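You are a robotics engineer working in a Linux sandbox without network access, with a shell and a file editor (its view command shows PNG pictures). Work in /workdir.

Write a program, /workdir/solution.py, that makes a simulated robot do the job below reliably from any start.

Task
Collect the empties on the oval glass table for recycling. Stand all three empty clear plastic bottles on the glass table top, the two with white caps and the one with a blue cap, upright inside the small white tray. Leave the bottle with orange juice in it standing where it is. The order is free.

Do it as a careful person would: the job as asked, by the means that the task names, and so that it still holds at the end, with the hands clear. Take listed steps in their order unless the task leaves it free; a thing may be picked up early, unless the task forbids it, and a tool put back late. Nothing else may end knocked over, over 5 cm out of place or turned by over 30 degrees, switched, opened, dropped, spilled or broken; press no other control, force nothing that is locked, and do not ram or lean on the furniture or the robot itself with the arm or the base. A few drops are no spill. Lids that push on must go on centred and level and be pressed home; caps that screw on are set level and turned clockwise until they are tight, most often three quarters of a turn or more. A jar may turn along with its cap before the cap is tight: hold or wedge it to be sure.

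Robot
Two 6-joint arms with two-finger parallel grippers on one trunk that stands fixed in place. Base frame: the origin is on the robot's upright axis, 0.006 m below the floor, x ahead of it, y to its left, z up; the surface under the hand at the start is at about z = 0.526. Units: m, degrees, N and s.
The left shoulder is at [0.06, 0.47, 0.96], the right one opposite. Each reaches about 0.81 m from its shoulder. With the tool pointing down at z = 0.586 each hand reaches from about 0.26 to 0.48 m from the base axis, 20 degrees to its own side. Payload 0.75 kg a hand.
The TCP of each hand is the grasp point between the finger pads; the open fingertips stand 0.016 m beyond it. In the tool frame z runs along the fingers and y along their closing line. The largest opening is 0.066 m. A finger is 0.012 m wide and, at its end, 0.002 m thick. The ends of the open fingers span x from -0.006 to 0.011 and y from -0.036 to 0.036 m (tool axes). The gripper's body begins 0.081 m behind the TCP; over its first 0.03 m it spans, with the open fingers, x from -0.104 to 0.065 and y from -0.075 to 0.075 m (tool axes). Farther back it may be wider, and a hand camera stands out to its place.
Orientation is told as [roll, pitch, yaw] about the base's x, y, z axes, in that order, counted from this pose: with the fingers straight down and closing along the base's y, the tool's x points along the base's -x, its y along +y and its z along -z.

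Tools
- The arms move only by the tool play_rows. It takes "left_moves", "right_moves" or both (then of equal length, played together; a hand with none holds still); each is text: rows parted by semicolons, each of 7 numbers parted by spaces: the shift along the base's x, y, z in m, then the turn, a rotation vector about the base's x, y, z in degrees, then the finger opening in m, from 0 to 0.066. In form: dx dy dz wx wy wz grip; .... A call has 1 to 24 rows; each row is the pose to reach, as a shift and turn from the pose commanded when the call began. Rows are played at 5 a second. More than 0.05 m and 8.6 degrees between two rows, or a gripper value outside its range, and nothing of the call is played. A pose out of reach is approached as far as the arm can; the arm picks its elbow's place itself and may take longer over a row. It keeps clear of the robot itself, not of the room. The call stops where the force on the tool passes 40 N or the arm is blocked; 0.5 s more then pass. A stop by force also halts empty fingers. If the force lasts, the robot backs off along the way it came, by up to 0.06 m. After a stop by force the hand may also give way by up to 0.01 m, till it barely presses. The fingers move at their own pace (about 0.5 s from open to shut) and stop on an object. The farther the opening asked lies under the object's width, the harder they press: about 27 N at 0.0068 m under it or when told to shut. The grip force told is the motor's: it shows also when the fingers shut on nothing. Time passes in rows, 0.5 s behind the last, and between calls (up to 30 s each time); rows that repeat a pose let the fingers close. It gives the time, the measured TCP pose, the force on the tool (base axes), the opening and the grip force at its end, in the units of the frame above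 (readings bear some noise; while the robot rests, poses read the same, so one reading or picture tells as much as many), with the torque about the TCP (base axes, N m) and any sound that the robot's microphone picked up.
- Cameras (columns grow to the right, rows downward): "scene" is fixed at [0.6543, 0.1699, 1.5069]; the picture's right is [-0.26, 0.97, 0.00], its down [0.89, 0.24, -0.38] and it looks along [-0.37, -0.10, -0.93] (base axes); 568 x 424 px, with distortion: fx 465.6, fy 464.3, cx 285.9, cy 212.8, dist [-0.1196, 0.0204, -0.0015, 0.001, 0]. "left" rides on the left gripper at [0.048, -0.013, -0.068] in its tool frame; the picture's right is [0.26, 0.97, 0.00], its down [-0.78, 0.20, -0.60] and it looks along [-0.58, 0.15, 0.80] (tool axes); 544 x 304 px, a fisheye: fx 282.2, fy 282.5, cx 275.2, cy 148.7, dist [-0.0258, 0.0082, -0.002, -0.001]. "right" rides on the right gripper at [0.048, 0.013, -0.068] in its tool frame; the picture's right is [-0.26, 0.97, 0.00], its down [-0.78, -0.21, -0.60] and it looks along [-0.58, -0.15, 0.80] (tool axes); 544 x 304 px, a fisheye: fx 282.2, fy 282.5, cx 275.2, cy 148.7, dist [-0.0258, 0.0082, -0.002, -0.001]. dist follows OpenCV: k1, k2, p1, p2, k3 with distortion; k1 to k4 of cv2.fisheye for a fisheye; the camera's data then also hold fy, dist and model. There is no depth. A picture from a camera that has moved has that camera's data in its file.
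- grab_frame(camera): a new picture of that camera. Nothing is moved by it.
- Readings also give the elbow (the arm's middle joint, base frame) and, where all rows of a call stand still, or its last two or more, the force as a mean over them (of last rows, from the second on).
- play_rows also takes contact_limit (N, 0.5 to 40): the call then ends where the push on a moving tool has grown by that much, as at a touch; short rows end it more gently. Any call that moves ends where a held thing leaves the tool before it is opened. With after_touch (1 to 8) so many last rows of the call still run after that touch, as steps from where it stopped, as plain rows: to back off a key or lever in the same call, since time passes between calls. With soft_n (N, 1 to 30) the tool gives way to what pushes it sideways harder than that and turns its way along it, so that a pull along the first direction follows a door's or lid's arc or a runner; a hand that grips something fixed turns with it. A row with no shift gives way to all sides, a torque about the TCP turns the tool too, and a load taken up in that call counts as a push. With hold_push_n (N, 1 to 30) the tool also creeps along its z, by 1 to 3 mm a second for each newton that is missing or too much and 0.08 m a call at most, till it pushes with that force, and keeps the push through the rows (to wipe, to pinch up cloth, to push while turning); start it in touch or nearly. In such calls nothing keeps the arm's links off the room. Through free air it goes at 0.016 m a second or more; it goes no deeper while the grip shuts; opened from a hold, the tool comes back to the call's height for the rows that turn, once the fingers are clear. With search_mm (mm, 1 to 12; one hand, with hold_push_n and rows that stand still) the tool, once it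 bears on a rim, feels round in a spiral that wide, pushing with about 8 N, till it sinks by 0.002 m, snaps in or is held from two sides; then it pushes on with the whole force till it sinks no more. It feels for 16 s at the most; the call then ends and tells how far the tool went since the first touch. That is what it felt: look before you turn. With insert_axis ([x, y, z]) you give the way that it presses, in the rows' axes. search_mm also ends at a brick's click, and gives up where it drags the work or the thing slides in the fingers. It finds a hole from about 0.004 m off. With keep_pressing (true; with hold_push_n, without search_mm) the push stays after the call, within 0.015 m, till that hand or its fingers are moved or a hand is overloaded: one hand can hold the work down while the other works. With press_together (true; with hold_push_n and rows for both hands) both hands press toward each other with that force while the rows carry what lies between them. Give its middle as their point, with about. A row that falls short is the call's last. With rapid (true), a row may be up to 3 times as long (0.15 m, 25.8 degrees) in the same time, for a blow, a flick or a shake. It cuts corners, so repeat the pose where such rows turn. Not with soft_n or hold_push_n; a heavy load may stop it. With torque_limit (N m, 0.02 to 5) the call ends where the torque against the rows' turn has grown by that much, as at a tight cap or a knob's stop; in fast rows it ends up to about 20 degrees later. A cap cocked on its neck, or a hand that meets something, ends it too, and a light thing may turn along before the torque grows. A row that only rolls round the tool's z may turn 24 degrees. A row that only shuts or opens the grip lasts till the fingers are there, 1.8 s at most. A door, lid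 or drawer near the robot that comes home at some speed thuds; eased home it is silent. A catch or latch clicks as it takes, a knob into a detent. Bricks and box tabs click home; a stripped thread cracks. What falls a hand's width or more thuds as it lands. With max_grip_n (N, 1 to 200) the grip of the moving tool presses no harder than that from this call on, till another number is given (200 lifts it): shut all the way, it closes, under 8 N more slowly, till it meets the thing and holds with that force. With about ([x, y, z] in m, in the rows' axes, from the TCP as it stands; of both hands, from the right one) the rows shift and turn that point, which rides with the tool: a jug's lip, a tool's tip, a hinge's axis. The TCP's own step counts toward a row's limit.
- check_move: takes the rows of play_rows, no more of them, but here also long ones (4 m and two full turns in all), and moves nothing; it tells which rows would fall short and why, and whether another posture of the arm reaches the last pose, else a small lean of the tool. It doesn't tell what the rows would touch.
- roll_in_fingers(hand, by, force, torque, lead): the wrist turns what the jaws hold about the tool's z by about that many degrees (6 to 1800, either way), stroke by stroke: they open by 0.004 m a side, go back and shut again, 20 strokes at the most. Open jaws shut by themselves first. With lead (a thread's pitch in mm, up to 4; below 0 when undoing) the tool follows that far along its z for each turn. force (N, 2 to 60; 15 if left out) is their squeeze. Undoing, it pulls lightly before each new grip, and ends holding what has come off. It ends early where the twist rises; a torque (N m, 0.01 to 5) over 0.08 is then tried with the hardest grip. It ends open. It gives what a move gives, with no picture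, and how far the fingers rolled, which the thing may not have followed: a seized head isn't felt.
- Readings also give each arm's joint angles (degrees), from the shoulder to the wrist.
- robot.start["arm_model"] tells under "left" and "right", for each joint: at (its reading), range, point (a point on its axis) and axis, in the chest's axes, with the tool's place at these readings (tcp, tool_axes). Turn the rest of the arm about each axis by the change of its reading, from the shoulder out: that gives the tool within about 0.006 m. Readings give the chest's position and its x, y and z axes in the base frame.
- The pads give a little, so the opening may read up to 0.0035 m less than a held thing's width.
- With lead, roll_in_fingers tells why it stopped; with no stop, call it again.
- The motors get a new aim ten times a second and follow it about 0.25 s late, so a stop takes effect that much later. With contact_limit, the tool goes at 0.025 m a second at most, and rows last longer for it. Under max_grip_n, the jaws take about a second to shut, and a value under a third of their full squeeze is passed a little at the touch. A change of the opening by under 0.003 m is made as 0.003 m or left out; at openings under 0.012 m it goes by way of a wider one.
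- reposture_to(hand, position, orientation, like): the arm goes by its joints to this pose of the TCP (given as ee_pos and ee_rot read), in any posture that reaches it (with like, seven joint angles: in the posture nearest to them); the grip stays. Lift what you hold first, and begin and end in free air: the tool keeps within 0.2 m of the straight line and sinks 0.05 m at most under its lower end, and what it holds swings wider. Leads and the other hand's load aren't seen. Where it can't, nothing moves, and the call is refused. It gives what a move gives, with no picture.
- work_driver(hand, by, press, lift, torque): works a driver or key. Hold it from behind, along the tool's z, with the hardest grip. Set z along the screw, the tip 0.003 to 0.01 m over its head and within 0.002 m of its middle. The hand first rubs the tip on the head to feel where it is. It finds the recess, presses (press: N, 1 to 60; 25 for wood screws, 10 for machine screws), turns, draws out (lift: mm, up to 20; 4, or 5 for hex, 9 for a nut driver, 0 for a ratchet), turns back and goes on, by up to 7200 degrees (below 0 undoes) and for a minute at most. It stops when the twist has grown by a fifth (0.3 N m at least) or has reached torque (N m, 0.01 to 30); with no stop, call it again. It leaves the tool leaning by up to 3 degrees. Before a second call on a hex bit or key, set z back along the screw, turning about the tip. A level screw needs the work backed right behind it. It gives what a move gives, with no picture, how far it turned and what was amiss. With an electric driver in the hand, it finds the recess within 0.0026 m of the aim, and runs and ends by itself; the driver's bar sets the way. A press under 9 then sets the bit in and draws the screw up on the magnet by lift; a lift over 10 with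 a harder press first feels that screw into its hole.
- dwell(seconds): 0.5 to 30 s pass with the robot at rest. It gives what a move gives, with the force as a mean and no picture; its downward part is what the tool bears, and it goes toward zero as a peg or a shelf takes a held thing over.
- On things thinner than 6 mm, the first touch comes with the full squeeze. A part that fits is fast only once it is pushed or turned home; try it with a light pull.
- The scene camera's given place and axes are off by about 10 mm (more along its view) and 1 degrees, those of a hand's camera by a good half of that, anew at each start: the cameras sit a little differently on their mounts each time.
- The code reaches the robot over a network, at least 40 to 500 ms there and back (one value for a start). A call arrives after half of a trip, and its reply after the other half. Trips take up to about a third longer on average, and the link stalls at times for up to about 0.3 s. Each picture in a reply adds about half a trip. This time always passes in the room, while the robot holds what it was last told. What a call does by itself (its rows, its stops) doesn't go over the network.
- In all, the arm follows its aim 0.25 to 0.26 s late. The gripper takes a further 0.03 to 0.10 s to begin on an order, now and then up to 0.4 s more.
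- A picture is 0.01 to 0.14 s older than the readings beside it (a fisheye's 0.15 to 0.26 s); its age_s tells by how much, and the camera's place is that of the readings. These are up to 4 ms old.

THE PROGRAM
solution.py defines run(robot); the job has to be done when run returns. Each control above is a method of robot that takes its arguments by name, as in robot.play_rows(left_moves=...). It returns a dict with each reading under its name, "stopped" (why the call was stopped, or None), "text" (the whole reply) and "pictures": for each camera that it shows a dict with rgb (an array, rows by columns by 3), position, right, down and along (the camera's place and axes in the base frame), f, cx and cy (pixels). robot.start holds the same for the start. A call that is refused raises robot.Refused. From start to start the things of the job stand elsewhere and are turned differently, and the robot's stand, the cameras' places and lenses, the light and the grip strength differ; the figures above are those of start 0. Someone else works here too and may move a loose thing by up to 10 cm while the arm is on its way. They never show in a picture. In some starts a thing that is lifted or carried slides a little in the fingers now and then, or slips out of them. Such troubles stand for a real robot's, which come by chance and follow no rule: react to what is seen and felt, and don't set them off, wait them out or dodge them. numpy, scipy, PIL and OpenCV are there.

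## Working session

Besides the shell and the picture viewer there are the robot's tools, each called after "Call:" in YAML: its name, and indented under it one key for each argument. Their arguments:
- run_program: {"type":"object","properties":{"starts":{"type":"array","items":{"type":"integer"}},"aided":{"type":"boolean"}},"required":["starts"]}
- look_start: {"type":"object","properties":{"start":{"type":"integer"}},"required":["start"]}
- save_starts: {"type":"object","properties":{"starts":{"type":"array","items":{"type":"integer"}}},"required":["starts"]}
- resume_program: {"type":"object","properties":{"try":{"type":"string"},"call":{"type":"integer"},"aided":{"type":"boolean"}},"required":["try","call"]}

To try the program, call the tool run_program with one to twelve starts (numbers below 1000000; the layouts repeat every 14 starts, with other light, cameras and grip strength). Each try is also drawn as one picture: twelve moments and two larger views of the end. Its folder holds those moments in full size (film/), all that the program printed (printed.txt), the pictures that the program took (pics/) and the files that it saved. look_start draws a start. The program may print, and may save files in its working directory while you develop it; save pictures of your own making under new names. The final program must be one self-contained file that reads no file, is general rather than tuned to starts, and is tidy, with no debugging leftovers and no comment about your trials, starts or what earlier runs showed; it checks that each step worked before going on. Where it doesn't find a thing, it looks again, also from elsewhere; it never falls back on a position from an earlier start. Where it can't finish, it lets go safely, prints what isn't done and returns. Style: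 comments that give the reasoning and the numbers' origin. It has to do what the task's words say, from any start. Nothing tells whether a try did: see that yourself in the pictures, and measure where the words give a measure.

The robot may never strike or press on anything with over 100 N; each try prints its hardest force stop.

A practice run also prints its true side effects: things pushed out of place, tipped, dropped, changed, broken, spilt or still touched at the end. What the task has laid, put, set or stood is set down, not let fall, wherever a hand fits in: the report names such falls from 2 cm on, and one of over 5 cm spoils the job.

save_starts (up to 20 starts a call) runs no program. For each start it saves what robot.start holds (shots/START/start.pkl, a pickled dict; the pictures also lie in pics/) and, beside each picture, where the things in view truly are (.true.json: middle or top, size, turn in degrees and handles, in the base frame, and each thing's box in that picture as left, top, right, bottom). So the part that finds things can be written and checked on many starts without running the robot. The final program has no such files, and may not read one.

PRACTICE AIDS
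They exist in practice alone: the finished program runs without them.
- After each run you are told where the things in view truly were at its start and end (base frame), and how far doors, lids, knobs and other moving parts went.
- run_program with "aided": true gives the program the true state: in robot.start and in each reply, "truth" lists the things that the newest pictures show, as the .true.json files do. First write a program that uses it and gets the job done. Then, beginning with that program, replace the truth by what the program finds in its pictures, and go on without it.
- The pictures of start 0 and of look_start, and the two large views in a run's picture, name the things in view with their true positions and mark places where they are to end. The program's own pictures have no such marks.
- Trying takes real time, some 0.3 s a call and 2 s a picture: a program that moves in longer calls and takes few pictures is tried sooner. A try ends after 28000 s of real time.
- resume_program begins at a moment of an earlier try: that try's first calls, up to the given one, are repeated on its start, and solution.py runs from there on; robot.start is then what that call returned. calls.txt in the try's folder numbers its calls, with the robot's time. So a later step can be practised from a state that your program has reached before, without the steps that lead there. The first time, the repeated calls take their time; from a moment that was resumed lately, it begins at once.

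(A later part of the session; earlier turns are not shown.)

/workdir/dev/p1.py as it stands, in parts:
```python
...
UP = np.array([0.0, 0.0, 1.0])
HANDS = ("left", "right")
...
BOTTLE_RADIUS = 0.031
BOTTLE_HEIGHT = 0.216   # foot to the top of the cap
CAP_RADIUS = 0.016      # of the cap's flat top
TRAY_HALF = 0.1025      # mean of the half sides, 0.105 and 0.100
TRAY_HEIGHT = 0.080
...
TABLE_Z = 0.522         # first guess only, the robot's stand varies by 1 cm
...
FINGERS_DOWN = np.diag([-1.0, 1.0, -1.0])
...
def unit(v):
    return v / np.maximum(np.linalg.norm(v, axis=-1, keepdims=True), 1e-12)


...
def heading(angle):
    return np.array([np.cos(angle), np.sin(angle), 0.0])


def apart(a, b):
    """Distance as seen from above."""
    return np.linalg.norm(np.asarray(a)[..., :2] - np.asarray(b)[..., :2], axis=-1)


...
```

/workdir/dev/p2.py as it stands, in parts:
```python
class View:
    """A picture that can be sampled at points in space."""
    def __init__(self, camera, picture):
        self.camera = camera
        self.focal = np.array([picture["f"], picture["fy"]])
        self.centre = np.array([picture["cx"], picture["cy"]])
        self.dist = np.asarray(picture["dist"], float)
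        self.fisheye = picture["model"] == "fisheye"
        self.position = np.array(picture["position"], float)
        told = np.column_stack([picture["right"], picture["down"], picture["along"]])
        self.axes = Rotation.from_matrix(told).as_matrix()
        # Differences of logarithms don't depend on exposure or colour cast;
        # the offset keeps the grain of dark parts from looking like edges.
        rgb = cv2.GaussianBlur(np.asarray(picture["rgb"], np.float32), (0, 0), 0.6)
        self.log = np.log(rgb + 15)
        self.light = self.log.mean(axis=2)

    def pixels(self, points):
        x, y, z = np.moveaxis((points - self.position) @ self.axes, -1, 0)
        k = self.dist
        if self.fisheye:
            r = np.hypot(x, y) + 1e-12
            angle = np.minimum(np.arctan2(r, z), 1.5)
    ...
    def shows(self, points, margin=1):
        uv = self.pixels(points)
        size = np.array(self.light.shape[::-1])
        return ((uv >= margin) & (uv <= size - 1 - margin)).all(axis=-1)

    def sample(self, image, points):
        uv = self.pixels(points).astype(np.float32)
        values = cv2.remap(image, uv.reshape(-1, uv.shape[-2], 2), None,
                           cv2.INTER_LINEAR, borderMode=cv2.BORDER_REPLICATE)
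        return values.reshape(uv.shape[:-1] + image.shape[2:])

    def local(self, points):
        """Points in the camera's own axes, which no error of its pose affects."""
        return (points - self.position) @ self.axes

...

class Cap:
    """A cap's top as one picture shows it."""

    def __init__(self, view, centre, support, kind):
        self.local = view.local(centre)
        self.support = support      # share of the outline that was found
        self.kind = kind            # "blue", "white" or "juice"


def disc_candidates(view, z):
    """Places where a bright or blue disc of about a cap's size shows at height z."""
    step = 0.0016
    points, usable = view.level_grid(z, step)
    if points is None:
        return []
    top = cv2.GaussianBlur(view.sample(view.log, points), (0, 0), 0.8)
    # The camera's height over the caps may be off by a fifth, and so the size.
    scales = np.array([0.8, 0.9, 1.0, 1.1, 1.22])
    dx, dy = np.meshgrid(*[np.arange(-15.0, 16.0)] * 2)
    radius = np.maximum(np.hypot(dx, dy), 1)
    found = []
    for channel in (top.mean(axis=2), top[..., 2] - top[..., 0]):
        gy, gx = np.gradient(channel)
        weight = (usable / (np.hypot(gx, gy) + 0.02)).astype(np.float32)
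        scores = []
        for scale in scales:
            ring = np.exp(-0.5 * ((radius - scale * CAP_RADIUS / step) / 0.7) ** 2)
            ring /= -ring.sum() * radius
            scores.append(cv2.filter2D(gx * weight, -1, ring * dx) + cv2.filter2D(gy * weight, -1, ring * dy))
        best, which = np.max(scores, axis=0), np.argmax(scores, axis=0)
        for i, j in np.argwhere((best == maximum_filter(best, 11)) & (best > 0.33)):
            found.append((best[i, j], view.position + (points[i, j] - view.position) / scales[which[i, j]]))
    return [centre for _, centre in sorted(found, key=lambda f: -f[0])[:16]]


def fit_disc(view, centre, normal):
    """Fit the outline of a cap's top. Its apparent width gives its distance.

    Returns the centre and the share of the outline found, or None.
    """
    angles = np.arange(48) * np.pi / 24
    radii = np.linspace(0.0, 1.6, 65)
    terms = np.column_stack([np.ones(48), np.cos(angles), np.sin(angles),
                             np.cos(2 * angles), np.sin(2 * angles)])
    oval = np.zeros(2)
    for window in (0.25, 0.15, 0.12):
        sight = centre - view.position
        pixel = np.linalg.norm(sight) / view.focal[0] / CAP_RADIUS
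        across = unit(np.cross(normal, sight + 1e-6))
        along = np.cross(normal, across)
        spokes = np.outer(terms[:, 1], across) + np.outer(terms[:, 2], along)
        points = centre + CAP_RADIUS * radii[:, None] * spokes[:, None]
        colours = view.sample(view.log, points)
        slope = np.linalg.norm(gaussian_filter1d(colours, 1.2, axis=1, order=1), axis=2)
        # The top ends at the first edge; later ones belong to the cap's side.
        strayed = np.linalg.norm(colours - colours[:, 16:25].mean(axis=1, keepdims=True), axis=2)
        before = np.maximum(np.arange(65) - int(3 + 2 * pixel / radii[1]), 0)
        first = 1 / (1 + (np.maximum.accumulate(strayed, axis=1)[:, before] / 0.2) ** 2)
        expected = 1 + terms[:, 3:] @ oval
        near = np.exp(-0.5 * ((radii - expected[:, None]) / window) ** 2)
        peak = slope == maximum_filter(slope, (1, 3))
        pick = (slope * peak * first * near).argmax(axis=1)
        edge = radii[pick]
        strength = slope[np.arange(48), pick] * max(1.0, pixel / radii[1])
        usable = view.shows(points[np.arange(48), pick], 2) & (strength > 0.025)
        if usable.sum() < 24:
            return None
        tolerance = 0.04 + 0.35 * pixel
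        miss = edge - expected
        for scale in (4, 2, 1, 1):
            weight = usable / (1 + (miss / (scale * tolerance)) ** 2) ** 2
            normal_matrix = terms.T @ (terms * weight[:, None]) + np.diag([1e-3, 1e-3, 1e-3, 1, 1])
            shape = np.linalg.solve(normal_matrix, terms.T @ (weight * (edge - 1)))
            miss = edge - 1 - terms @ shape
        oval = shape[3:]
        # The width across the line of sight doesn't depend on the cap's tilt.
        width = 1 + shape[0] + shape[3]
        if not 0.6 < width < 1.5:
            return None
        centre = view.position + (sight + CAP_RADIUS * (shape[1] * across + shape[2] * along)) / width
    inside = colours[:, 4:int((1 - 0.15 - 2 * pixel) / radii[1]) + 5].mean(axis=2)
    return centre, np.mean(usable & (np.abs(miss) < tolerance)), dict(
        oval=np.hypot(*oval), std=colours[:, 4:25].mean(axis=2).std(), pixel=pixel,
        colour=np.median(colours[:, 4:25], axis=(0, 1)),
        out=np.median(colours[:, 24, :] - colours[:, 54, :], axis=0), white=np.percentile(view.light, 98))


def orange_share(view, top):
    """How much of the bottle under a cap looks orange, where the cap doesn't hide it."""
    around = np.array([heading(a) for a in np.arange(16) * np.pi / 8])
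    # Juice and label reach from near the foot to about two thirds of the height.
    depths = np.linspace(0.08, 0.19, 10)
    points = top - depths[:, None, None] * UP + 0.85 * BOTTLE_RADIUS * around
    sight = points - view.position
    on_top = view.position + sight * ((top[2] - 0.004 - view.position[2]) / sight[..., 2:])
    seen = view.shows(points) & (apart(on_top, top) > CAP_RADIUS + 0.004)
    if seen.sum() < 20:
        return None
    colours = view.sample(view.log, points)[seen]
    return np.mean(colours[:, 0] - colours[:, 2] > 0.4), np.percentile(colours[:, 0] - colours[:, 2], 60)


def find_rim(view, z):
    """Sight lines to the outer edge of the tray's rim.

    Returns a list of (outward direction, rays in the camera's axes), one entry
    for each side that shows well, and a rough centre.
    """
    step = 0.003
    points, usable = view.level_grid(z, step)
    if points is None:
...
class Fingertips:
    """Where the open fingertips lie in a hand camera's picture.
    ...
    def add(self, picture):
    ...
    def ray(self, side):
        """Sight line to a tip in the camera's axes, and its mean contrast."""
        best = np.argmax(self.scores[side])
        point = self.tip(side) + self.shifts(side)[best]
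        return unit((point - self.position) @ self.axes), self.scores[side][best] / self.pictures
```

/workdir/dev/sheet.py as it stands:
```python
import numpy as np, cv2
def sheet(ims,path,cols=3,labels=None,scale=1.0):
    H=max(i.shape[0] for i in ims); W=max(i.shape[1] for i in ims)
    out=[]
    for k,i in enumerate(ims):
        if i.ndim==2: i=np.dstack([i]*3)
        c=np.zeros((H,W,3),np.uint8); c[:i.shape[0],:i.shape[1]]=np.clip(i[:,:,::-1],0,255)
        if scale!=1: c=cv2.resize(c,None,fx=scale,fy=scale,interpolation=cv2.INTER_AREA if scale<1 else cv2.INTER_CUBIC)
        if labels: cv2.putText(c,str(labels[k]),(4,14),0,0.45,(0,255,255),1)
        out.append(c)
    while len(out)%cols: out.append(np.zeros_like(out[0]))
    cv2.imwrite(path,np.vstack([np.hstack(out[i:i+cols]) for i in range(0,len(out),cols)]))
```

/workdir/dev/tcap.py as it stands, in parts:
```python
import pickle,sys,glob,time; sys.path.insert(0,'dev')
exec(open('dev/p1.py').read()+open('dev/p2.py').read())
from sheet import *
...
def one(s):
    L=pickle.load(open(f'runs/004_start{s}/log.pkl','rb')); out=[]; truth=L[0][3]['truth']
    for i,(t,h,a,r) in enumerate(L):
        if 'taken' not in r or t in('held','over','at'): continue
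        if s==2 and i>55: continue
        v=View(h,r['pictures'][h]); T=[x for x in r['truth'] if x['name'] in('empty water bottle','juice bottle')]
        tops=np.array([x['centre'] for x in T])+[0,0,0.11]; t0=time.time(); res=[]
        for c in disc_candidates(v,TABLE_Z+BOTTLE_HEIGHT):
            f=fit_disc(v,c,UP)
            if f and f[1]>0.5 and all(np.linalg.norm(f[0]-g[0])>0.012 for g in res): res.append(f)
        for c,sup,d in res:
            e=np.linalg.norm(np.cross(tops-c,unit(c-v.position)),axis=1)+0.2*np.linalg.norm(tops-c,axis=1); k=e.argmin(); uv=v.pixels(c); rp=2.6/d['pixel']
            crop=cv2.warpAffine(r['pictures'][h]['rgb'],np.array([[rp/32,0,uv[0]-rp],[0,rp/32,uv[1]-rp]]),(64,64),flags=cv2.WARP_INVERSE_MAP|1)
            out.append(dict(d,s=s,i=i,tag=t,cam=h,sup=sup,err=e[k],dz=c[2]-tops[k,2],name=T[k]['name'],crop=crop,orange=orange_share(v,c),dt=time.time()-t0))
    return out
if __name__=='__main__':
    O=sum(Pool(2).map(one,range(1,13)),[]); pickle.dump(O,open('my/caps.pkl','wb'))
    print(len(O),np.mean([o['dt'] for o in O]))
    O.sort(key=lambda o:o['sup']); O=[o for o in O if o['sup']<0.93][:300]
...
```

View /workdir/my/a.png

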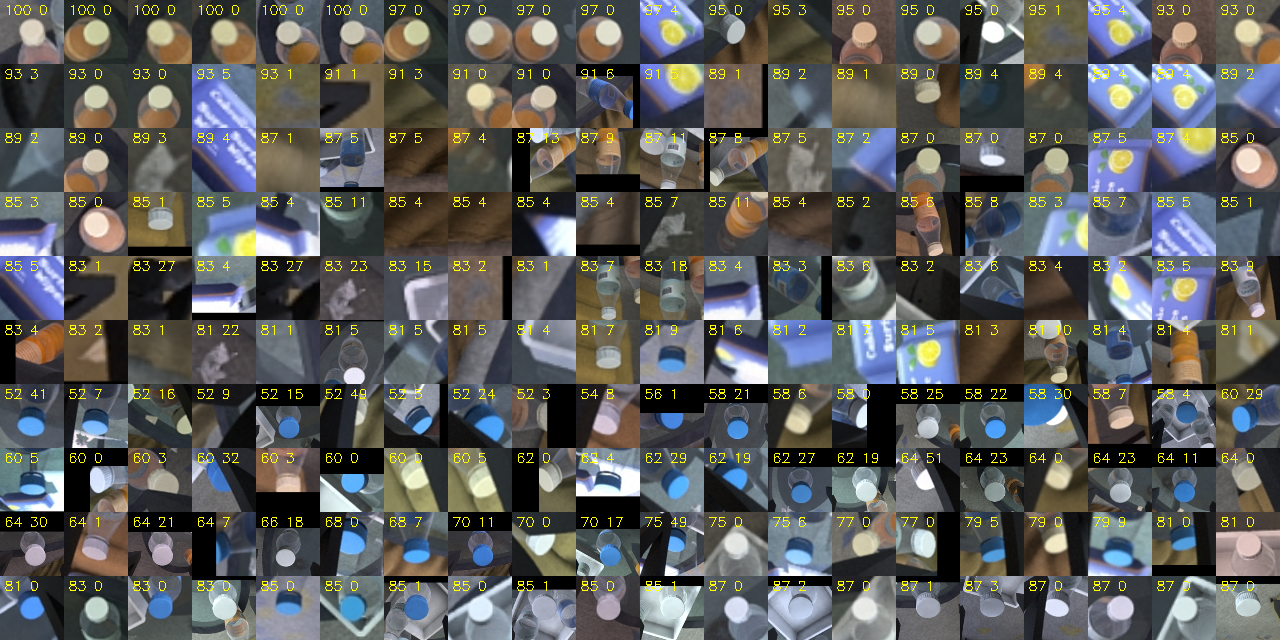

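```bash
cd /workdir && cat > /tmp/a.py <<'E'
import pickle,sys; sys.path.insert(0,'dev')
import numpy as np
np.set_printoptions(precision=3,suppress=True,linewidth=170)
L=pickle.load(open('runs/004_start1/log.pkl','rb'))
for t in L[5][3]['truth']: print(t)
O=pickle.load(open('my/caps.pkl','rb'))
G=[o for o in O if o['sup']>0.8 and o['std']<0.02 and o['colour'].max()-o['white']>-0.5]
for o in G:
    if o['err']>0.03: print(o['s'],o['i'],o['cam'],o['name'][:5],'%.3f %.3f'%(o['err'],o['dz']),'%.2f %.3f %.3f'%(o['sup'],o['oval'],o['pixel']),o['colour']-o['white'],o['out'])
E
python3 /tmp/a.py | cut -c1-260 | head -60
```

```text
{'name': 'empty water bottle', 'centre': [0.498, -0.591, 0.632], 'size': [0.062, 0.062, 0.213], 'yaw': 34.0, 'tilt': 0, 'foot_top_z': [0.526, 0.739]}
{'name': 'white tray', 'centre': [0.637, -0.385, 0.566], 'size': [0.21, 0.2, 0.08], 'yaw': -43.0, 'tilt': 0, 'foot_top_z': [0.526, 0.606]}
{'name': 'empty water bottle', 'centre': [0.424, -0.505, 0.632], 'size': [0.062, 0.062, 0.213], 'yaw': 150.0, 'tilt': 0, 'foot_top_z': [0.526, 0.739]}
{'name': 'empty water bottle', 'centre': [0.456, -0.204, 0.632], 'size': [0.062, 0.062, 0.213], 'yaw': 165.0, 'tilt': 0, 'foot_top_z': [0.526, 0.739]}
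{'name': 'bottle cap', 'centre': [0.424, -0.505, 0.735], 'size': [0.033, 0.033, 0.014], 'yaw': 150.0, 'tilt': 0, 'foot_top_z': [0.728, 0.742]}
{'name': 'bottle cap', 'centre': [0.349, -0.343, 0.735], 'size': [0.033, 0.033, 0.014], 'yaw': -166.0, 'tilt': 0, 'foot_top_z': [0.728, 0.742]}
{'name': 'bottle cap', 'centre': [0.498, -0.591, 0.735], 'size': [0.033, 0.033, 0.014], 'yaw': 34.0, 'tilt': 0, 'foot_top_z': [0.728, 0.742]}
{'name': 'bottle cap', 'centre': [0.456, -0.204, 0.735], 'size': [0.033, 0.033, 0.014], 'yaw': 165.0, 'tilt': 0, 'foot_top_z': [0.728, 0.742]}
{'name': 'juice bottle', 'centre': [0.349, -0.343, 0.632], 'size': [0.062, 0.062, 0.213], 'yaw': -166.0, 'tilt': 0, 'foot_top_z': [0.526, 0.739]}
1 7 scene empty 0.209 0.005 0.85 0.036 0.136 [0.233 0.153 0.075] [0.39  0.489 0.474]
1 7 scene empty 0.398 -0.282 0.81 0.066 0.193 [-0.491 -0.425 -0.372] [0.165 0.172 0.141]
1 7 scene empty 0.350 -0.351 0.88 0.059 0.224 [-0.342 -0.425 -0.623] [0.095 0.095 0.104]
1 97 scene empty 0.278 0.000 0.85 0.038 0.136 [0.417 0.337 0.26 ] [0.389 0.489 0.478]
1 97 scene empty 0.030 -0.026 1.00 0.012 0.143 [0.432 0.407 0.452] [0.391 0.381 0.328]
1 97 scene empty 0.557 -0.363 0.90 0.045 0.228 [-0.156 -0.239 -0.432] [0.097 0.106 0.111]
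2 7 scene empty 0.032 0.077 0.88 0.033 0.116 [0.246 0.273 0.356] [0.911 0.865 0.884]
2 7 scene empty 0.108 0.075 1.00 0.153 0.130 [0.269 0.223 0.141] [0.677 0.655 0.597]
2 7 scene empty 0.032 0.047 0.92 0.018 0.142 [0.237 0.257 0.329] [0.695 0.732 0.787]
2 7 scene empty 0.226 -0.192 0.83 0.048 0.174 [-0.257 -0.266 -0.218] [0.119 0.114 0.117]
2 10 left empty 0.046 0.016 0.96 0.048 0.063 [0.126 0.162 0.174] [0.978 1.137 1.182]
2 10 left juice 0.052 -0.009 0.90 0.044 0.080 [ 0.129  0.095 -0.06 ] [0.866 0.901 0.811]
2 10 left juice 0.051 -0.015 0.85 0.055 0.091 [0.108 0.136 0.134] [0.379 0.557 0.988]
3 7 scene empty 0.139 0.049 0.98 0.044 0.126 [ 0.124  0.137 -0.091] [0.662 0.76  0.83 ]
3 100 scene empty 0.237 0.055 1.00 0.039 0.127 [ 0.196  0.211 -0.018] [0.651 0.755 0.826]
4 7 scene empty 0.031 0.051 0.96 0.002 0.109 [ 0.105 -0.017 -0.037] [0.854 0.95  1.051]
4 7 scene empty 0.128 0.052 0.94 0.022 0.101 [ 0.117 -0.063 -0.247] [0.723 0.709 0.611]
4 107 scene empty 0.208 0.050 0.96 0.025 0.101 [ 0.283  0.103 -0.08 ] [0.714 0.702 0.603]
5 7 scene empty 0.034 0.064 0.98 0.060 0.130 [0.254 0.261 0.245] [0.977 0.941 0.936]
5 7 scene empty 0.030 0.025 0.90 0.043 0.131 [-0.676 -0.088  0.279] [0.195 0.675 0.954]
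5 7 scene empty 0.032 0.063 0.92 0.091 0.135 [0.29  0.292 0.269] [0.78  0.807 0.857]
5 7 scene empty 0.149 0.066 0.92 0.082 0.134 [0.274 0.227 0.022] [0.772 0.774 0.698]
5 101 right juice 0.235 -0.212 0.81 0.087 0.219 [-0.222 -0.255 -0.38 ] [0.255 0.264 0.334]
5 105 scene empty 0.213 0.056 0.94 0.086 0.135 [0.327 0.285 0.076] [0.753 0.764 0.684]
6 7 scene empty 0.141 0.031 0.98 0.035 0.134 [0.097 0.105 0.023] [0.486 0.704 0.841]
6 16 right empty 0.243 -0.115 0.81 0.040 0.122 [-0.666 -0.53  -0.212] [0.519 0.539 0.631]
6 107 scene empty 0.218 0.027 0.96 0.032 0.133 [0.203 0.209 0.129] [0.48  0.719 0.854]
7 7 scene empty 0.143 0.039 0.98 0.015 0.110 [ 0.07   0.067 -0.013] [0.564 0.805 0.968]
7 98 scene empty 0.321 0.030 0.98 0.012 0.111 [0.121 0.116 0.036] [0.502 0.726 0.957]
8 7 scene empty 0.094 0.069 0.88 0.067 0.096 [-0.022 -0.031 -0.219] [1.201 1.174 0.996]
8 7 scene empty 0.033 0.052 0.92 0.088 0.096 [-0.017  0.034  0.044] [0.865 0.805 0.849]
8 40 right empty 0.030 0.014 0.88 0.039 0.090 [0.116 0.139 0.19 ] [0.827 0.843 0.812]
8 98 scene empty 0.262 0.061 0.88 0.066 0.096 [ 0.134  0.124 -0.062] [1.227 1.171 1.023]
8 98 scene empty 0.031 0.037 1.00 0.008 0.096 [0.167 0.226 0.247] [0.438 0.418 0.41 ]
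9 7 scene empty 0.151 0.056 0.92 0.025 0.113 [ 0.07   0.01  -0.098] [1.149 1.027 0.899]
9 94 right empty 0.039 0.014 0.96 0.031 0.058 [0.072 0.072 0.072] [1.208 1.093 1.097]
9 98 scene empty 0.287 0.051 0.90 0.024 0.113 [0.236 0.176 0.069] [1.132 1.018 0.876]
10 7 scene empty 0.030 0.093 1.00 0.028 0.134 [0.301 0.353 0.334] [0.959 0.937 0.947]
10 7 scene empty 0.204 0.039 1.00 0.072 0.141 [0.301 0.284 0.057] [0.693 0.775 0.872]
10 99 scene empty 0.197 0.038 1.00 0.070 0.140 [0.44  0.421 0.196] [0.736 0.813 0.859]
11 7 scene empty 0.180 0.043 0.94 0.006 0.112 [ 0.008  0.012 -0.132] [1.123 1.1   1.004]
11 99 scene empty 0.240 0.037 0.94 0.006 0.112 [0.178 0.182 0.037] [1.123 1.091 0.994]
11 99 scene empty 0.571 -0.426 0.83 0.088 0.210 [-0.495 -0.566 -0.754] [0.142 0.145 0.129]
12 7 scene empty 0.126 0.027 1.00 0.028 0.123 [0.162 0.141 0.052] [0.747 0.688 0.705]
12 7 scene empty 0.477 -0.301 0.96 0.057 0.249 [-0.545 -0.534 -0.489] [-0.06  -0.024  0.19 ]
12 100 scene empty 0.329 0.017 1.00 0.020 0.123 [0.197 0.175 0.086] [0.782 0.704 0.696]
12 100 scene empty 0.465 -0.320 0.94 0.046 0.243 [-0.502 -0.487 -0.447] [-0.055 -0.014  0.207]
12 100 scene empty 0.086 0.148 0.81 0.109 0.108 [-0.086 -0.058  0.06 ] [0.254 0.223 0.222]
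12 100 scene empty 0.137 -0.365 0.85 0.069 0.213 [-0.526 -0.375 -0.238] [0.21  0.22  0.223]
```

```bash
cd /workdir && python3 - <<'E'
import re
s=open('dev/p2.py').read()
s=s.replace('''        rgb = cv2.GaussianBlur(np.asarray(picture["rgb"], np.float32), (0, 0), 0.6)
        self.log = np.log(rgb + 15)
''','''        self.rgb = cv2.GaussianBlur(np.asarray(picture["rgb"], np.float32), (0, 0), 0.6) + 15
        self.log = np.log(self.rgb)
''')
s=s.replace('''        colours = view.sample(view.log, points)
        slope = np.linalg.norm(gaussian_filter1d(colours, 1.2, axis=1, order=1), axis=2)
''','''        rgb = view.sample(view.rgb, points)
        colours = np.log(rgb)
        slope = np.linalg.norm(gaussian_filter1d(rgb, 1.2, axis=1, order=1), axis=2) / rgb[:, :25].mean()
''').replace("strength > 0.025","strength > 0.02")
open('dev/p2.py','w').write(s)
s=open('dev/tcap.py').read()
s=s.replace("out=[]; truth=L[0][3]['truth']","out=[]; J=[x for l in L for x in l[3].get('truth',[]) if x['name']=='juice bottle'][:1]")
s=s.replace("if x['name'] in('empty water bottle','juice bottle')]","if x['name'] in('empty water bottle',)]+J")
s=s.replace("dt=time.time()-t0))","dt=time.time()-t0,k=k,z=c[2]-tops[k,2],rng=np.linalg.norm(c-v.position),rt=np.linalg.norm(tops[k]-v.position),elev=np.degrees(np.arcsin(-unit(c-v.position)[2]))))\n        out+=[dict(vis=1,s=s,i=i,k=k,tag=t,cam=h,uv=v.pixels(tops[k]),rt=np.linalg.norm(tops[k]-v.position)) for k in range(len(T)) if v.shows(tops[k],25) and apart(tops[k],v.position)<2*(v.position[2]-tops[k,2])]")
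s=s[:s.index("    print(len(O)")]
open('dev/tcap.py','w').write(s)
E
python3 dev/tcap.py; cat > /tmp/a.py <<'E'
import pickle,sys; sys.path.insert(0,'dev')
import numpy as np
from sheet import *
np.set_printoptions(precision=3,suppress=True,linewidth=170)
A=pickle.load(open('my/caps.pkl','rb')); O=[o for o in A if 'vis' not in o]; V=[o for o in A if 'vis' in o]
for o in O:
    o['true']=o['err']<0.025+0.08*o['rng']; o['br']=o['colour'].max()-o['white']; o['con']=o['out'].max(); o['rz']=abs(o['z'])/o['rng']
G=[o for o in O if o['sup']>0.72 and o['std']<0.025]
T=[o for o in G if o['true']]; F=[o for o in G if not o['true']]
print(len(T),len(F),len(V))
for k in('sup','std','oval','br','con','rz'):
    print(k,np.percentile([o[k] for o in T],[0,1,5,50,95,99,100]),np.percentile([o[k] for o in F],[0,5,50,95,100]))
for c in('scene','left','right'):
    S=[o for o in T if o['cam']==c]; print(c,np.percentile([o['rng']/o['rt'] for o in S],[5,25,50,75,95]))
F=[o for o in F if o['br']>-0.35 and o['rz']<0.2]; print(len(F))
T.sort(key=lambda o:o['con'])
S=F[:40]+T[:20]
ims=[o['crop'] for o in S]; lab=['%d %d'%(o['br']*100,o['con']*100) for o in S]
got={(o['s'],o['i'],o['k']) for o in T}; M=[v for v in V if (v['s'],v['i'],v['k']) not in got]; print('missed',len(M))
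while len(ims)%20: ims.append(ims[0]*0); lab.append('')
for v in M:
    im=pickle.load(open(f"runs/004_start{v['s']}/log.pkl",'rb'))[v['i']][3]['pictures'][v['cam']]; rp=max(4*0.016/v['rt']*im['f'],45); uv=v['uv']
    ims.append(cv2.warpAffine(im['rgb'],np.array([[rp/32,0,uv[0]-rp],[0,rp/32,uv[1]-rp]]),(64,64),flags=cv2.WARP_INVERSE_MAP|1)); lab.append('%d %d'%(v['s'],v['i']))
sheet(ims,'my/a.png',20,lab)
E
python3 /tmp/a.py
```

```text
271 44 332
sup [0.729 0.792 0.865 0.979 1.    1.    1.   ] [0.729 0.729 0.802 0.934 0.958]
std [0.001 0.002 0.002 0.006 0.018 0.024 0.025] [0.012 0.013 0.019 0.024 0.024]
oval [0.    0.001 0.003 0.015 0.06  0.081 0.156] [0.01  0.019 0.064 0.116 0.152]
br [-0.16  -0.143 -0.049  0.119  0.37   0.452  0.502] [-1.344 -1.184 -0.281  0.238  0.342]
con [0.099 0.128 0.264 0.762 1.147 1.308 1.371] [-0.284  0.038  0.223  0.527  0.597]
rz [0.    0.    0.003 0.024 0.063 0.097 0.116] [0.008 0.024 0.213 0.362 0.393]
scene [0.951 0.965 0.981 1.    1.019]
left [0.942 0.963 0.983 1.011 1.06 ]
right [0.935 0.961 0.98  0.994 1.044]
11
missed 75
```

View /workdir/my/a.png

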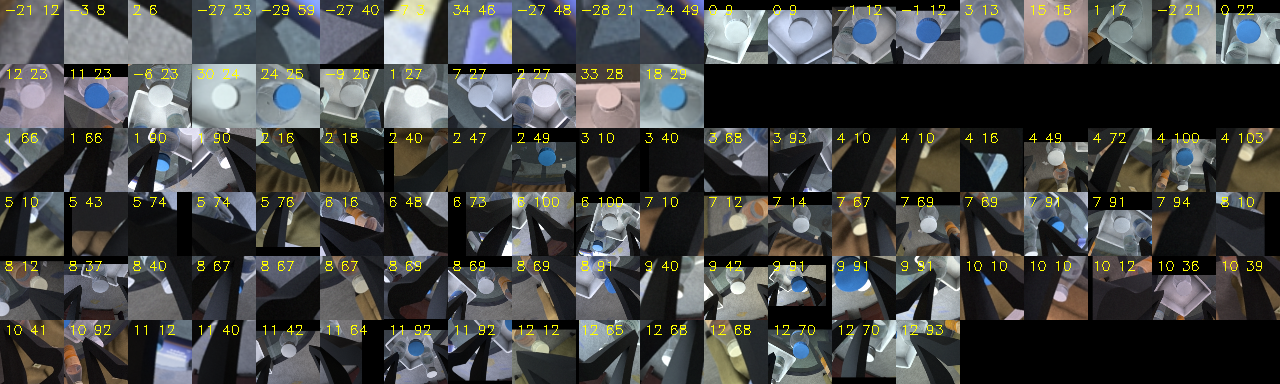

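```bash
cd /workdir && python3 - <<'E'
s=open('dev/p2.py').read()
a=s.index('def fit_disc'); b=s.index('def orange_share')
s=s[:a]+'''def fit_disc(view, centre, normal):
    """Fit the outline of a cap's top, starting near `centre`.

    Its apparent width gives its distance. Returns the centre, the share of the
    outline that was found and the colour, or None if it is no cap.
    """
    angles, spoke = np.arange(48) * np.pi / 24, np.arange(48)
    radii = np.linspace(0.0, 1.6, 65)   # in cap radii
    terms = np.column_stack([np.ones(48), np.cos(angles), np.sin(angles),
                             np.cos(2 * angles), np.sin(2 * angles)])
    oval = np.zeros(2)
    for window in (0.3, 0.2, 0.15, 0.12):
        sight = centre - view.position
        pixel = np.linalg.norm(sight) / view.focal[0] / CAP_RADIUS
        blur = int(3 + 1.5 * pixel / radii[1])
        across = unit(np.cross(normal, sight + 1e-6))
        along = np.cross(normal, across)
        directions = np.outer(terms[:, 1], across) + np.outer(terms[:, 2], along)
        points = centre + CAP_RADIUS * radii[:, None] * directions[:, None]
        rgb = view.sample(view.rgb, points)
        colours = np.log(rgb)
        slope = np.linalg.norm(gaussian_filter1d(rgb, 1.2, axis=1, order=1), axis=2)
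        # The top ends at the first edge; later ones belong to the cap's side.
        colour = np.median(colours[:, 4:22], axis=(0, 1))
        strayed = np.maximum.accumulate(np.linalg.norm(colours - colour, axis=2), axis=1)
        first = 1 / (1 + (strayed[:, np.maximum(np.arange(65) - blur, 0)] / 0.2) ** 2)
        expected = 1 + terms[:, 3:] @ oval
        near = np.exp(-0.5 * ((radii - expected[:, None]) / window) ** 2)
        pick = (slope * (slope == maximum_filter(slope, (1, 3))) * first * near).argmax(axis=1)
        step = colours[spoke, np.maximum(pick - blur, 0)] - colours[spoke, np.minimum(pick + blur, 64)]
        usable = view.shows(points[spoke, pick], 2) & (np.abs(step).max(axis=1) > 0.06)
        if usable.sum() < 24:
            return None
        tolerance = 0.04 + 0.35 * pixel
        miss = radii[pick] - expected
        for scale in (6, 3, 1.5, 1):
            weight = usable / (1 + (miss / (scale * tolerance)) ** 2) ** 2
            matrix = terms.T @ (terms * weight[:, None]) + np.diag([1e-3, 1e-3, 1e-3, 1, 1])
            shape = np.linalg.solve(matrix, terms.T @ (weight * (radii[pick] - 1)))
            miss = radii[pick] - 1 - terms @ shape
        oval = shape[3:]
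        # The width across the line of sight doesn't depend on the cap's tilt.
        width = 1 + shape[0] + shape[3]
        if not 0.6 < width < 1.5:
            return None
        centre = view.position + (sight + CAP_RADIUS * (shape[1] * across + shape[2] * along)) / width
    return centre, np.mean(usable & (np.abs(miss) < tolerance)), dict(
        oval=np.hypot(*oval), std=colours[:, 4:22].mean(axis=2).std(), pixel=pixel,
        colour=colour, out=np.median(step, axis=0), white=np.percentile(view.light, 98))


'''+s[b:]
open('dev/p2.py','w').write(s)
s=open('dev/tcap.py').read()
s=s.replace("if f and f[1]>0.5 and","if f and f[1]>0.65 and f[2]['std']<0.03 and")
open('dev/tcap.py','w').write(s)
E
sed -i "s/o\['sup'\]>0.72 and o\['std'\]<0.025/1/" /tmp/a.py; python3 dev/tcap.py; python3 /tmp/a.py
```

```text
296 89 332
sup [0.667 0.667 0.724 0.969 1.    1.    1.   ] [0.667 0.667 0.75  0.887 0.979]
std [0.001 0.002 0.002 0.006 0.021 0.026 0.029] [0.001 0.01  0.021 0.029 0.03 ]
oval [0.    0.001 0.002 0.016 0.087 0.171 0.202] [0.004 0.023 0.091 0.164 0.269]
br [-1.406 -0.591 -0.068  0.105  0.361  0.452  0.504] [-1.345 -1.032 -0.253  0.239  0.343]
con [-0.454  0.077  0.202  0.739  1.116  1.202  1.369] [-0.43  -0.058  0.3    0.643  0.853]
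rz [0.    0.001 0.003 0.026 0.083 0.186 0.266] [0.046 0.061 0.25  0.414 0.464]
scene [0.948 0.963 0.981 1.005 1.031]
left [0.933 0.959 0.981 1.012 1.096]
right [0.94  0.962 0.98  0.997 1.058]
18
missed 61
```

View /workdir/my/a.png

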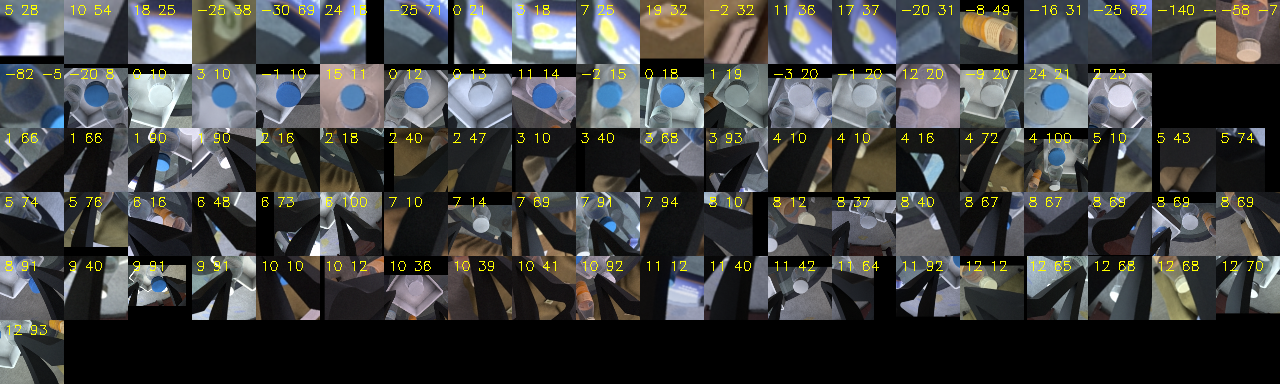

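```bash
cd /workdir && cat > /tmp/b.py <<'E'
import pickle,sys; sys.path.insert(0,'dev')
import numpy as np
from sheet import *
np.set_printoptions(precision=2,suppress=True,linewidth=170)
A=pickle.load(open('my/caps.pkl','rb')); O=[o for o in A if 'vis' not in o]
T=[o for o in O if o['err']<0.025+0.08*o['rng'] and o['sup']>0.75 and o['colour'].max()-o['white']>-.25 and o['colour'][2]-o['colour'][0]<0.5]
ims=[];lab=[]
for c in(1,0):
  for nm in('juice','empty'):
    S=[o for o in T if o['name'][:5]==nm and (o['cam']=='scene')==c]; n=len(S); S=[o for o in S if o['orange']]
    print(c,nm,n,len(S),np.percentile([o['orange'][0] for o in S],[0,5,25,50,75,95,100]),np.percentile([o['orange'][1] for o in S],[0,5,25,50,75,95,100]),np.percentile([o['colour'][0]-o['colour'][2] for o in S],[0,5,50,95,100]))
    S.sort(key=lambda o:o['orange'][0]*(1 if nm=='juice' else -1))
    ims+=[o['crop'] for o in S[:10]]; lab+=['%d %d'%(o['orange'][0]*100,o['orange'][1]*100) for o in S[:10]]
sheet(ims,'my/a.png',10,lab,1.5)
E
python3 /tmp/b.py
```

```text
1 juice 23 23 [0.05 0.07 0.36 0.53 0.66 0.76 0.78] [0.27 0.27 0.38 0.48 0.58 0.61 0.62] [0.07 0.08 0.17 0.35 0.36]
1 empty 46 46 [0. 0. 0. 0. 0. 0. 0.] [-0.2  -0.19 -0.14 -0.11 -0.07  0.11  0.12] [-0.15 -0.14 -0.07  0.14  0.15]
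0 juice 16 16 [0.   0.04 0.15 0.29 0.5  0.59 0.61] [-0.07  0.02  0.29  0.35  0.45  0.54  0.54] [-0.03  0.03  0.16  0.26  0.26]
0 empty 107 103 [0.   0.   0.   0.   0.   0.   0.01] [-0.25 -0.19 -0.12 -0.09 -0.06 -0.03 -0.  ] [-0.47 -0.17 -0.06  0.    0.02]
```

View /workdir/my/a.png

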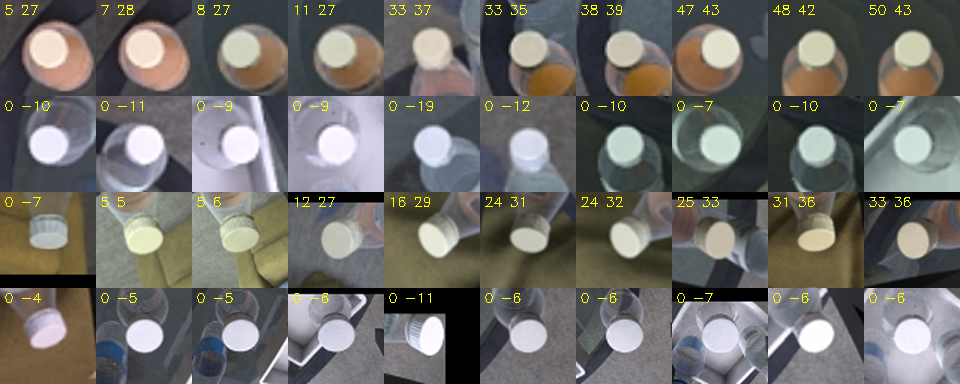

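```bash
cd /workdir && python3 - <<'E'
s=open('dev/p1.py').read()
s=s.replace("CAP_RADIUS = 0.016      #","CAP_RADIUS = 0.0163     #")
open('dev/p1.py','w').write(s)
s=open('dev/p2.py').read()
s=s.replace('''        self.light = self.log.mean(axis=2)
''','''        self.light = self.log.mean(axis=2)
        self.white = np.percentile(self.light, 98)
        self.redness = self.log[..., 0] - self.log[..., 2]
        # Carpet, table and tray are grey and fill most of any picture, while
        # the furniture round them is warm, so the lower third shows the cast.
        self.redness -= np.percentile(self.redness[self.light > np.median(self.light) - 0.2], 33)
''')
a=s.index('class Cap:'); b=s.index('def disc_candidates')
s=s[:a]+'''class Cap:
    """A cap's top as one picture shows it."""

    def __init__(self, view, centre, support):
        self.local = view.local(centre)
        self.support = support      # share of the outline that was found
        self.blue = view.sample(view.redness, centre[None])[0] < -0.45
        self.orange = orange_under(view, centre)


'''+s[b:]
a=s.index('    return centre, np.mean(usable'); b=s.index('def find_rim')
s=s[:a]+'''    support = np.mean(usable & (np.abs(miss) < tolerance))
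    red, green, blue = np.median(step, axis=0)
    is_cap = (support > 0.68 and np.hypot(*oval) < 0.12                 # round,
              and colours[:, 4:22].mean(axis=2).std() < 0.026           # plain,
              and colour.max() > view.white - 0.25                      # bright,
              and max(red + green + blue, 3 * (blue - red)) > 0.2)      # and set off
    return Cap(view, centre, support) if is_cap else None


def orange_under(view, top):
    """Redness of the body under a cap: about 0.5 for the juice, 0 for an empty."""
    around = np.array([heading(a) for a in np.arange(16) * np.pi / 8])
    # Juice and label reach from near the foot to about two thirds of the height.
    depths = np.linspace(0.08, 0.19, 10)
    points = top - depths[:, None, None] * UP + 0.85 * BOTTLE_RADIUS * around
    sight = points - view.position
    on_top = view.position + sight * ((top[2] - 0.004 - view.position[2]) / sight[..., 2:])
    seen = view.shows(points) & (apart(on_top, top) > CAP_RADIUS + 0.004)
    return np.percentile(view.sample(view.redness, points)[seen], 75) if seen.sum() > 20 else None


def find_caps(view, z, expected=()):
    """The tops of standing caps at about height z; `expected` are extra places to try."""
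    fits = (fit_disc(view, centre, UP) for centre in [*expected, *disc_candidates(view, z)])
    caps = []
    for cap in sorted(filter(None, fits), key=lambda cap: -cap.support):
        distance = np.linalg.norm(cap.local)
        height = (view.position + view.axes @ cap.local)[2]
        fresh = all(np.linalg.norm(unit(cap.local) - unit(c.local)) * distance > CAP_RADIUS for c in caps)
        if fresh and abs(height - z) < 0.025 + 0.1 * distance:
            caps.append(cap)
    return caps


'''+s[b:]
s=s.replace('''    Its apparent width gives its distance. Returns the centre, the share of the
    outline that was found and the colour, or None if it is no cap.''','''    Its apparent width gives its distance. Returns a Cap, or None if it is none.''')
open('dev/p2.py','w').write(s)
E
cat > dev/trim.py <<'E'
import pickle,sys,glob,time; sys.path.insert(0,'dev')
exec(open('dev/p1.py').read()+open('dev/p2.py').read())
from sheet import *
from multiprocessing import Pool
cv2.setNumThreads(1)
def draw(v,rgb,sides,z,caps=()):
    im=np.ascontiguousarray(rgb).copy()
    for ang,rays,w in sides:
        uv=v.pixels(v.position+rays@v.axes.T); cv2.line(im,tuple((uv[0]*16).astype(int).tolist()),tuple((uv[1]*16).astype(int).tolist()),(255,0,0),1,cv2.LINE_AA,4)
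    for c in caps:
        uv=v.pixels(v.position+v.axes@c.local); cv2.circle(im,tuple(uv.astype(int).tolist()),3,(0,0,0) if c.blue else (0,200,0),-1)
        if c.orange is not None: cv2.putText(im,'%d'%(c.orange*100),tuple((uv+8).astype(int).tolist()),0,0.55,(255,255,0),2)
    return im
def one(s):
    L=pickle.load(open(f'runs/004_start{s}/log.pkl','rb')); out=[]
    for i,(t,h,a,r) in enumerate(L):
        if 'taken' not in r or t not in sys.argv[1:]: continue
        v=View(h,r['pictures'][h]); t0=time.time(); sides,c=find_rim(v,TABLE_Z+TRAY_HEIGHT); dt=time.time()-t0
        out.append((draw(v,r['pictures'][h]['rgb'],sides,0,find_caps(v,TABLE_Z+BOTTLE_HEIGHT)),'%d %d %.2f %.2fs %s'%(s,i,c[1] if c else 0,dt,[int(x[2]) for x in sides])))
    return out
if __name__=='__main__':
    O=sum(Pool(2).map(one,range(1,13)),[])[:24]
    sheet([o[0] for o in O],'my/a.png',4,[o[1] for o in O],0.7)
E
python3 dev/trim.py tray full
```

```text
(no output)
```

View /workdir/my/a.png

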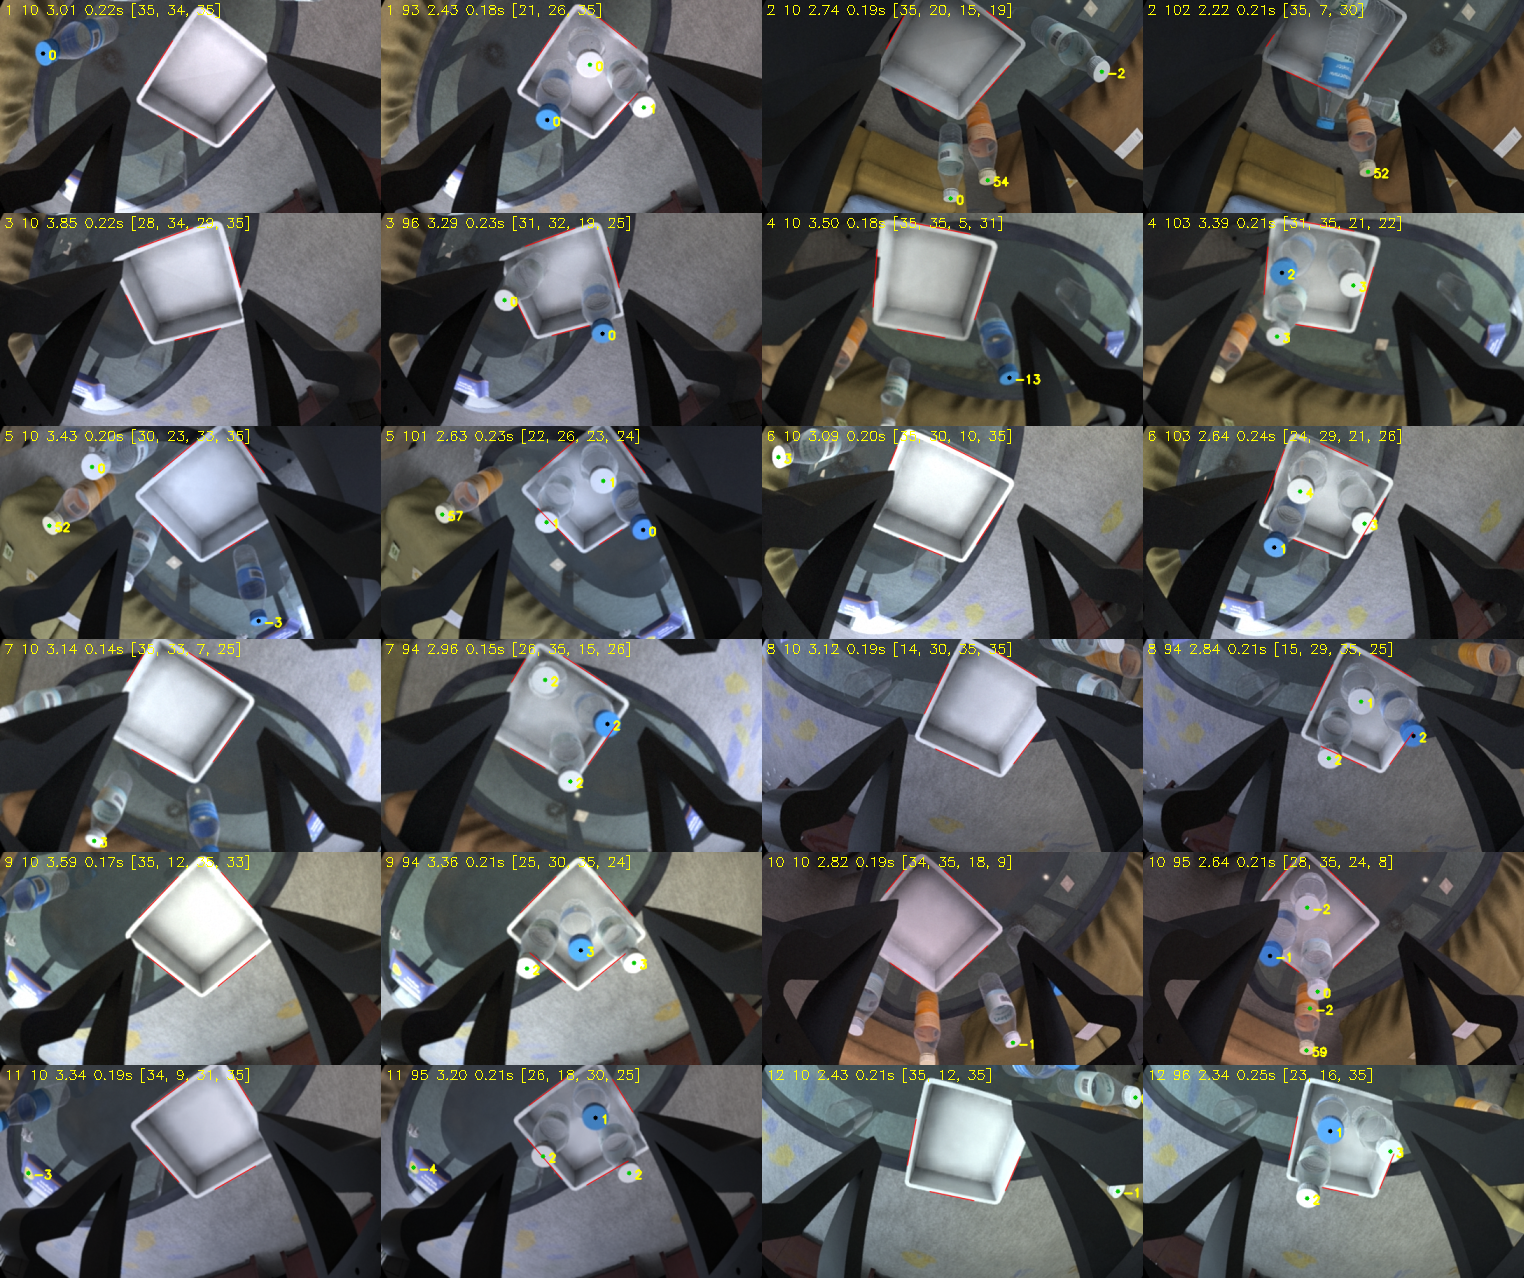

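```bash
cd /workdir && python3 - <<'E'
s=open('dev/p2.py').read()
s=s.replace('''              and colour.max() > view.white - 0.25                      # bright,
''','''              and colour.max() > view.white - 0.25                      # bright,
              and view.sample(view.redness, centre[None])[0] < 0.36     # not yellow,
''')
open('dev/p2.py','w').write(s)
E
sed -i 's/,\[o\[1\] for o in O\],0.7)/,[o[1] for o in O],0.55)/' dev/trim.py; python3 dev/trim.py scene
cat > dev/tfin.py <<'E'
import pickle,sys,glob,time; sys.path.insert(0,'dev')
exec(open('dev/p1.py').read()+open('dev/p2.py').read())
from sheet import *
ims=[];lab=[]
for s in range(1,13):
    L=pickle.load(open(f'runs/004_start{s}/log.pkl','rb')); st=L[0][3]
    for h in HANDS:
        v=View(h,st['pictures'][h]); p=np.array(st[h+'_ee_pos']); R=Rotation.from_euler('xyz',st[h+'_ee_rot'],degrees=True).as_matrix()@FINGERS_DOWN
        F=Fingertips((v.position-p)@R,R.T@v.axes); P=[st['pictures'][h]]+[r['pictures'][h] for t,c,a,r in L if 'taken' in r and c==h and t in('tray','high','near')]
        if len(P)<3: continue
        rays=[]
        for pic in P: F.add(pic); rays.append([F.ray(k)[0] for k in(-1,1)])
        rays=np.array(rays); print(s,h,np.round(np.linalg.norm(rays-rays[-1],axis=2).max(axis=1)*282,0).astype(int),'%.2f %.2f'%(F.ray(-1)[1],F.ray(1)[1]))
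        for k in(-1,1):
            uv=v.pixels(v.position+v.axes@F.ray(k)[0]); im=np.max([q['rgb'] for q in P],axis=0); rp=20
            c=cv2.warpAffine(im,np.array([[rp/40,0,uv[0]-rp],[0,rp/40,uv[1]-rp]]),(80,80),flags=cv2.WARP_INVERSE_MAP|1); cv2.circle(c,(40,40),2,(255,0,0),-1); ims.append(c)
sheet(ims,'my/b.png',14)
E
python3 dev/tfin.py
```

```text
1 right [0 0 0 0 0 0 0 0] 0.84 0.85
2 left [0 1 0 0 0 0] 0.56 0.76
2 right [1 0 0] 0.72 0.84
3 left [0 1 1 0 0 1 1 0] 0.75 0.91
4 left [1 0 0 0 0 0] 0.53 0.77
4 right [0 0 0] 0.64 0.80
5 left [1 0 0] 0.89 0.78
5 right [0 0 0 1 1 0] 0.72 0.84
6 left [1 1 1 0 0 0] 0.74 0.91
6 right [0 0 0] 0.92 0.75
7 left [2 2 2 2 2 0 0 0] 0.63 0.79
8 right [1 1 1 1 1 0 0 0] 0.91 0.74
9 right [1 1 1 0 0 0 0 0] 0.88 0.84
10 left [1 1 1 1 0 0 0 0] 0.58 0.70
11 right [1 0 0 0 0 1 0 0] 0.86 0.85
12 right [1 1 1 1 1 0 0 0] 0.87 0.65
```

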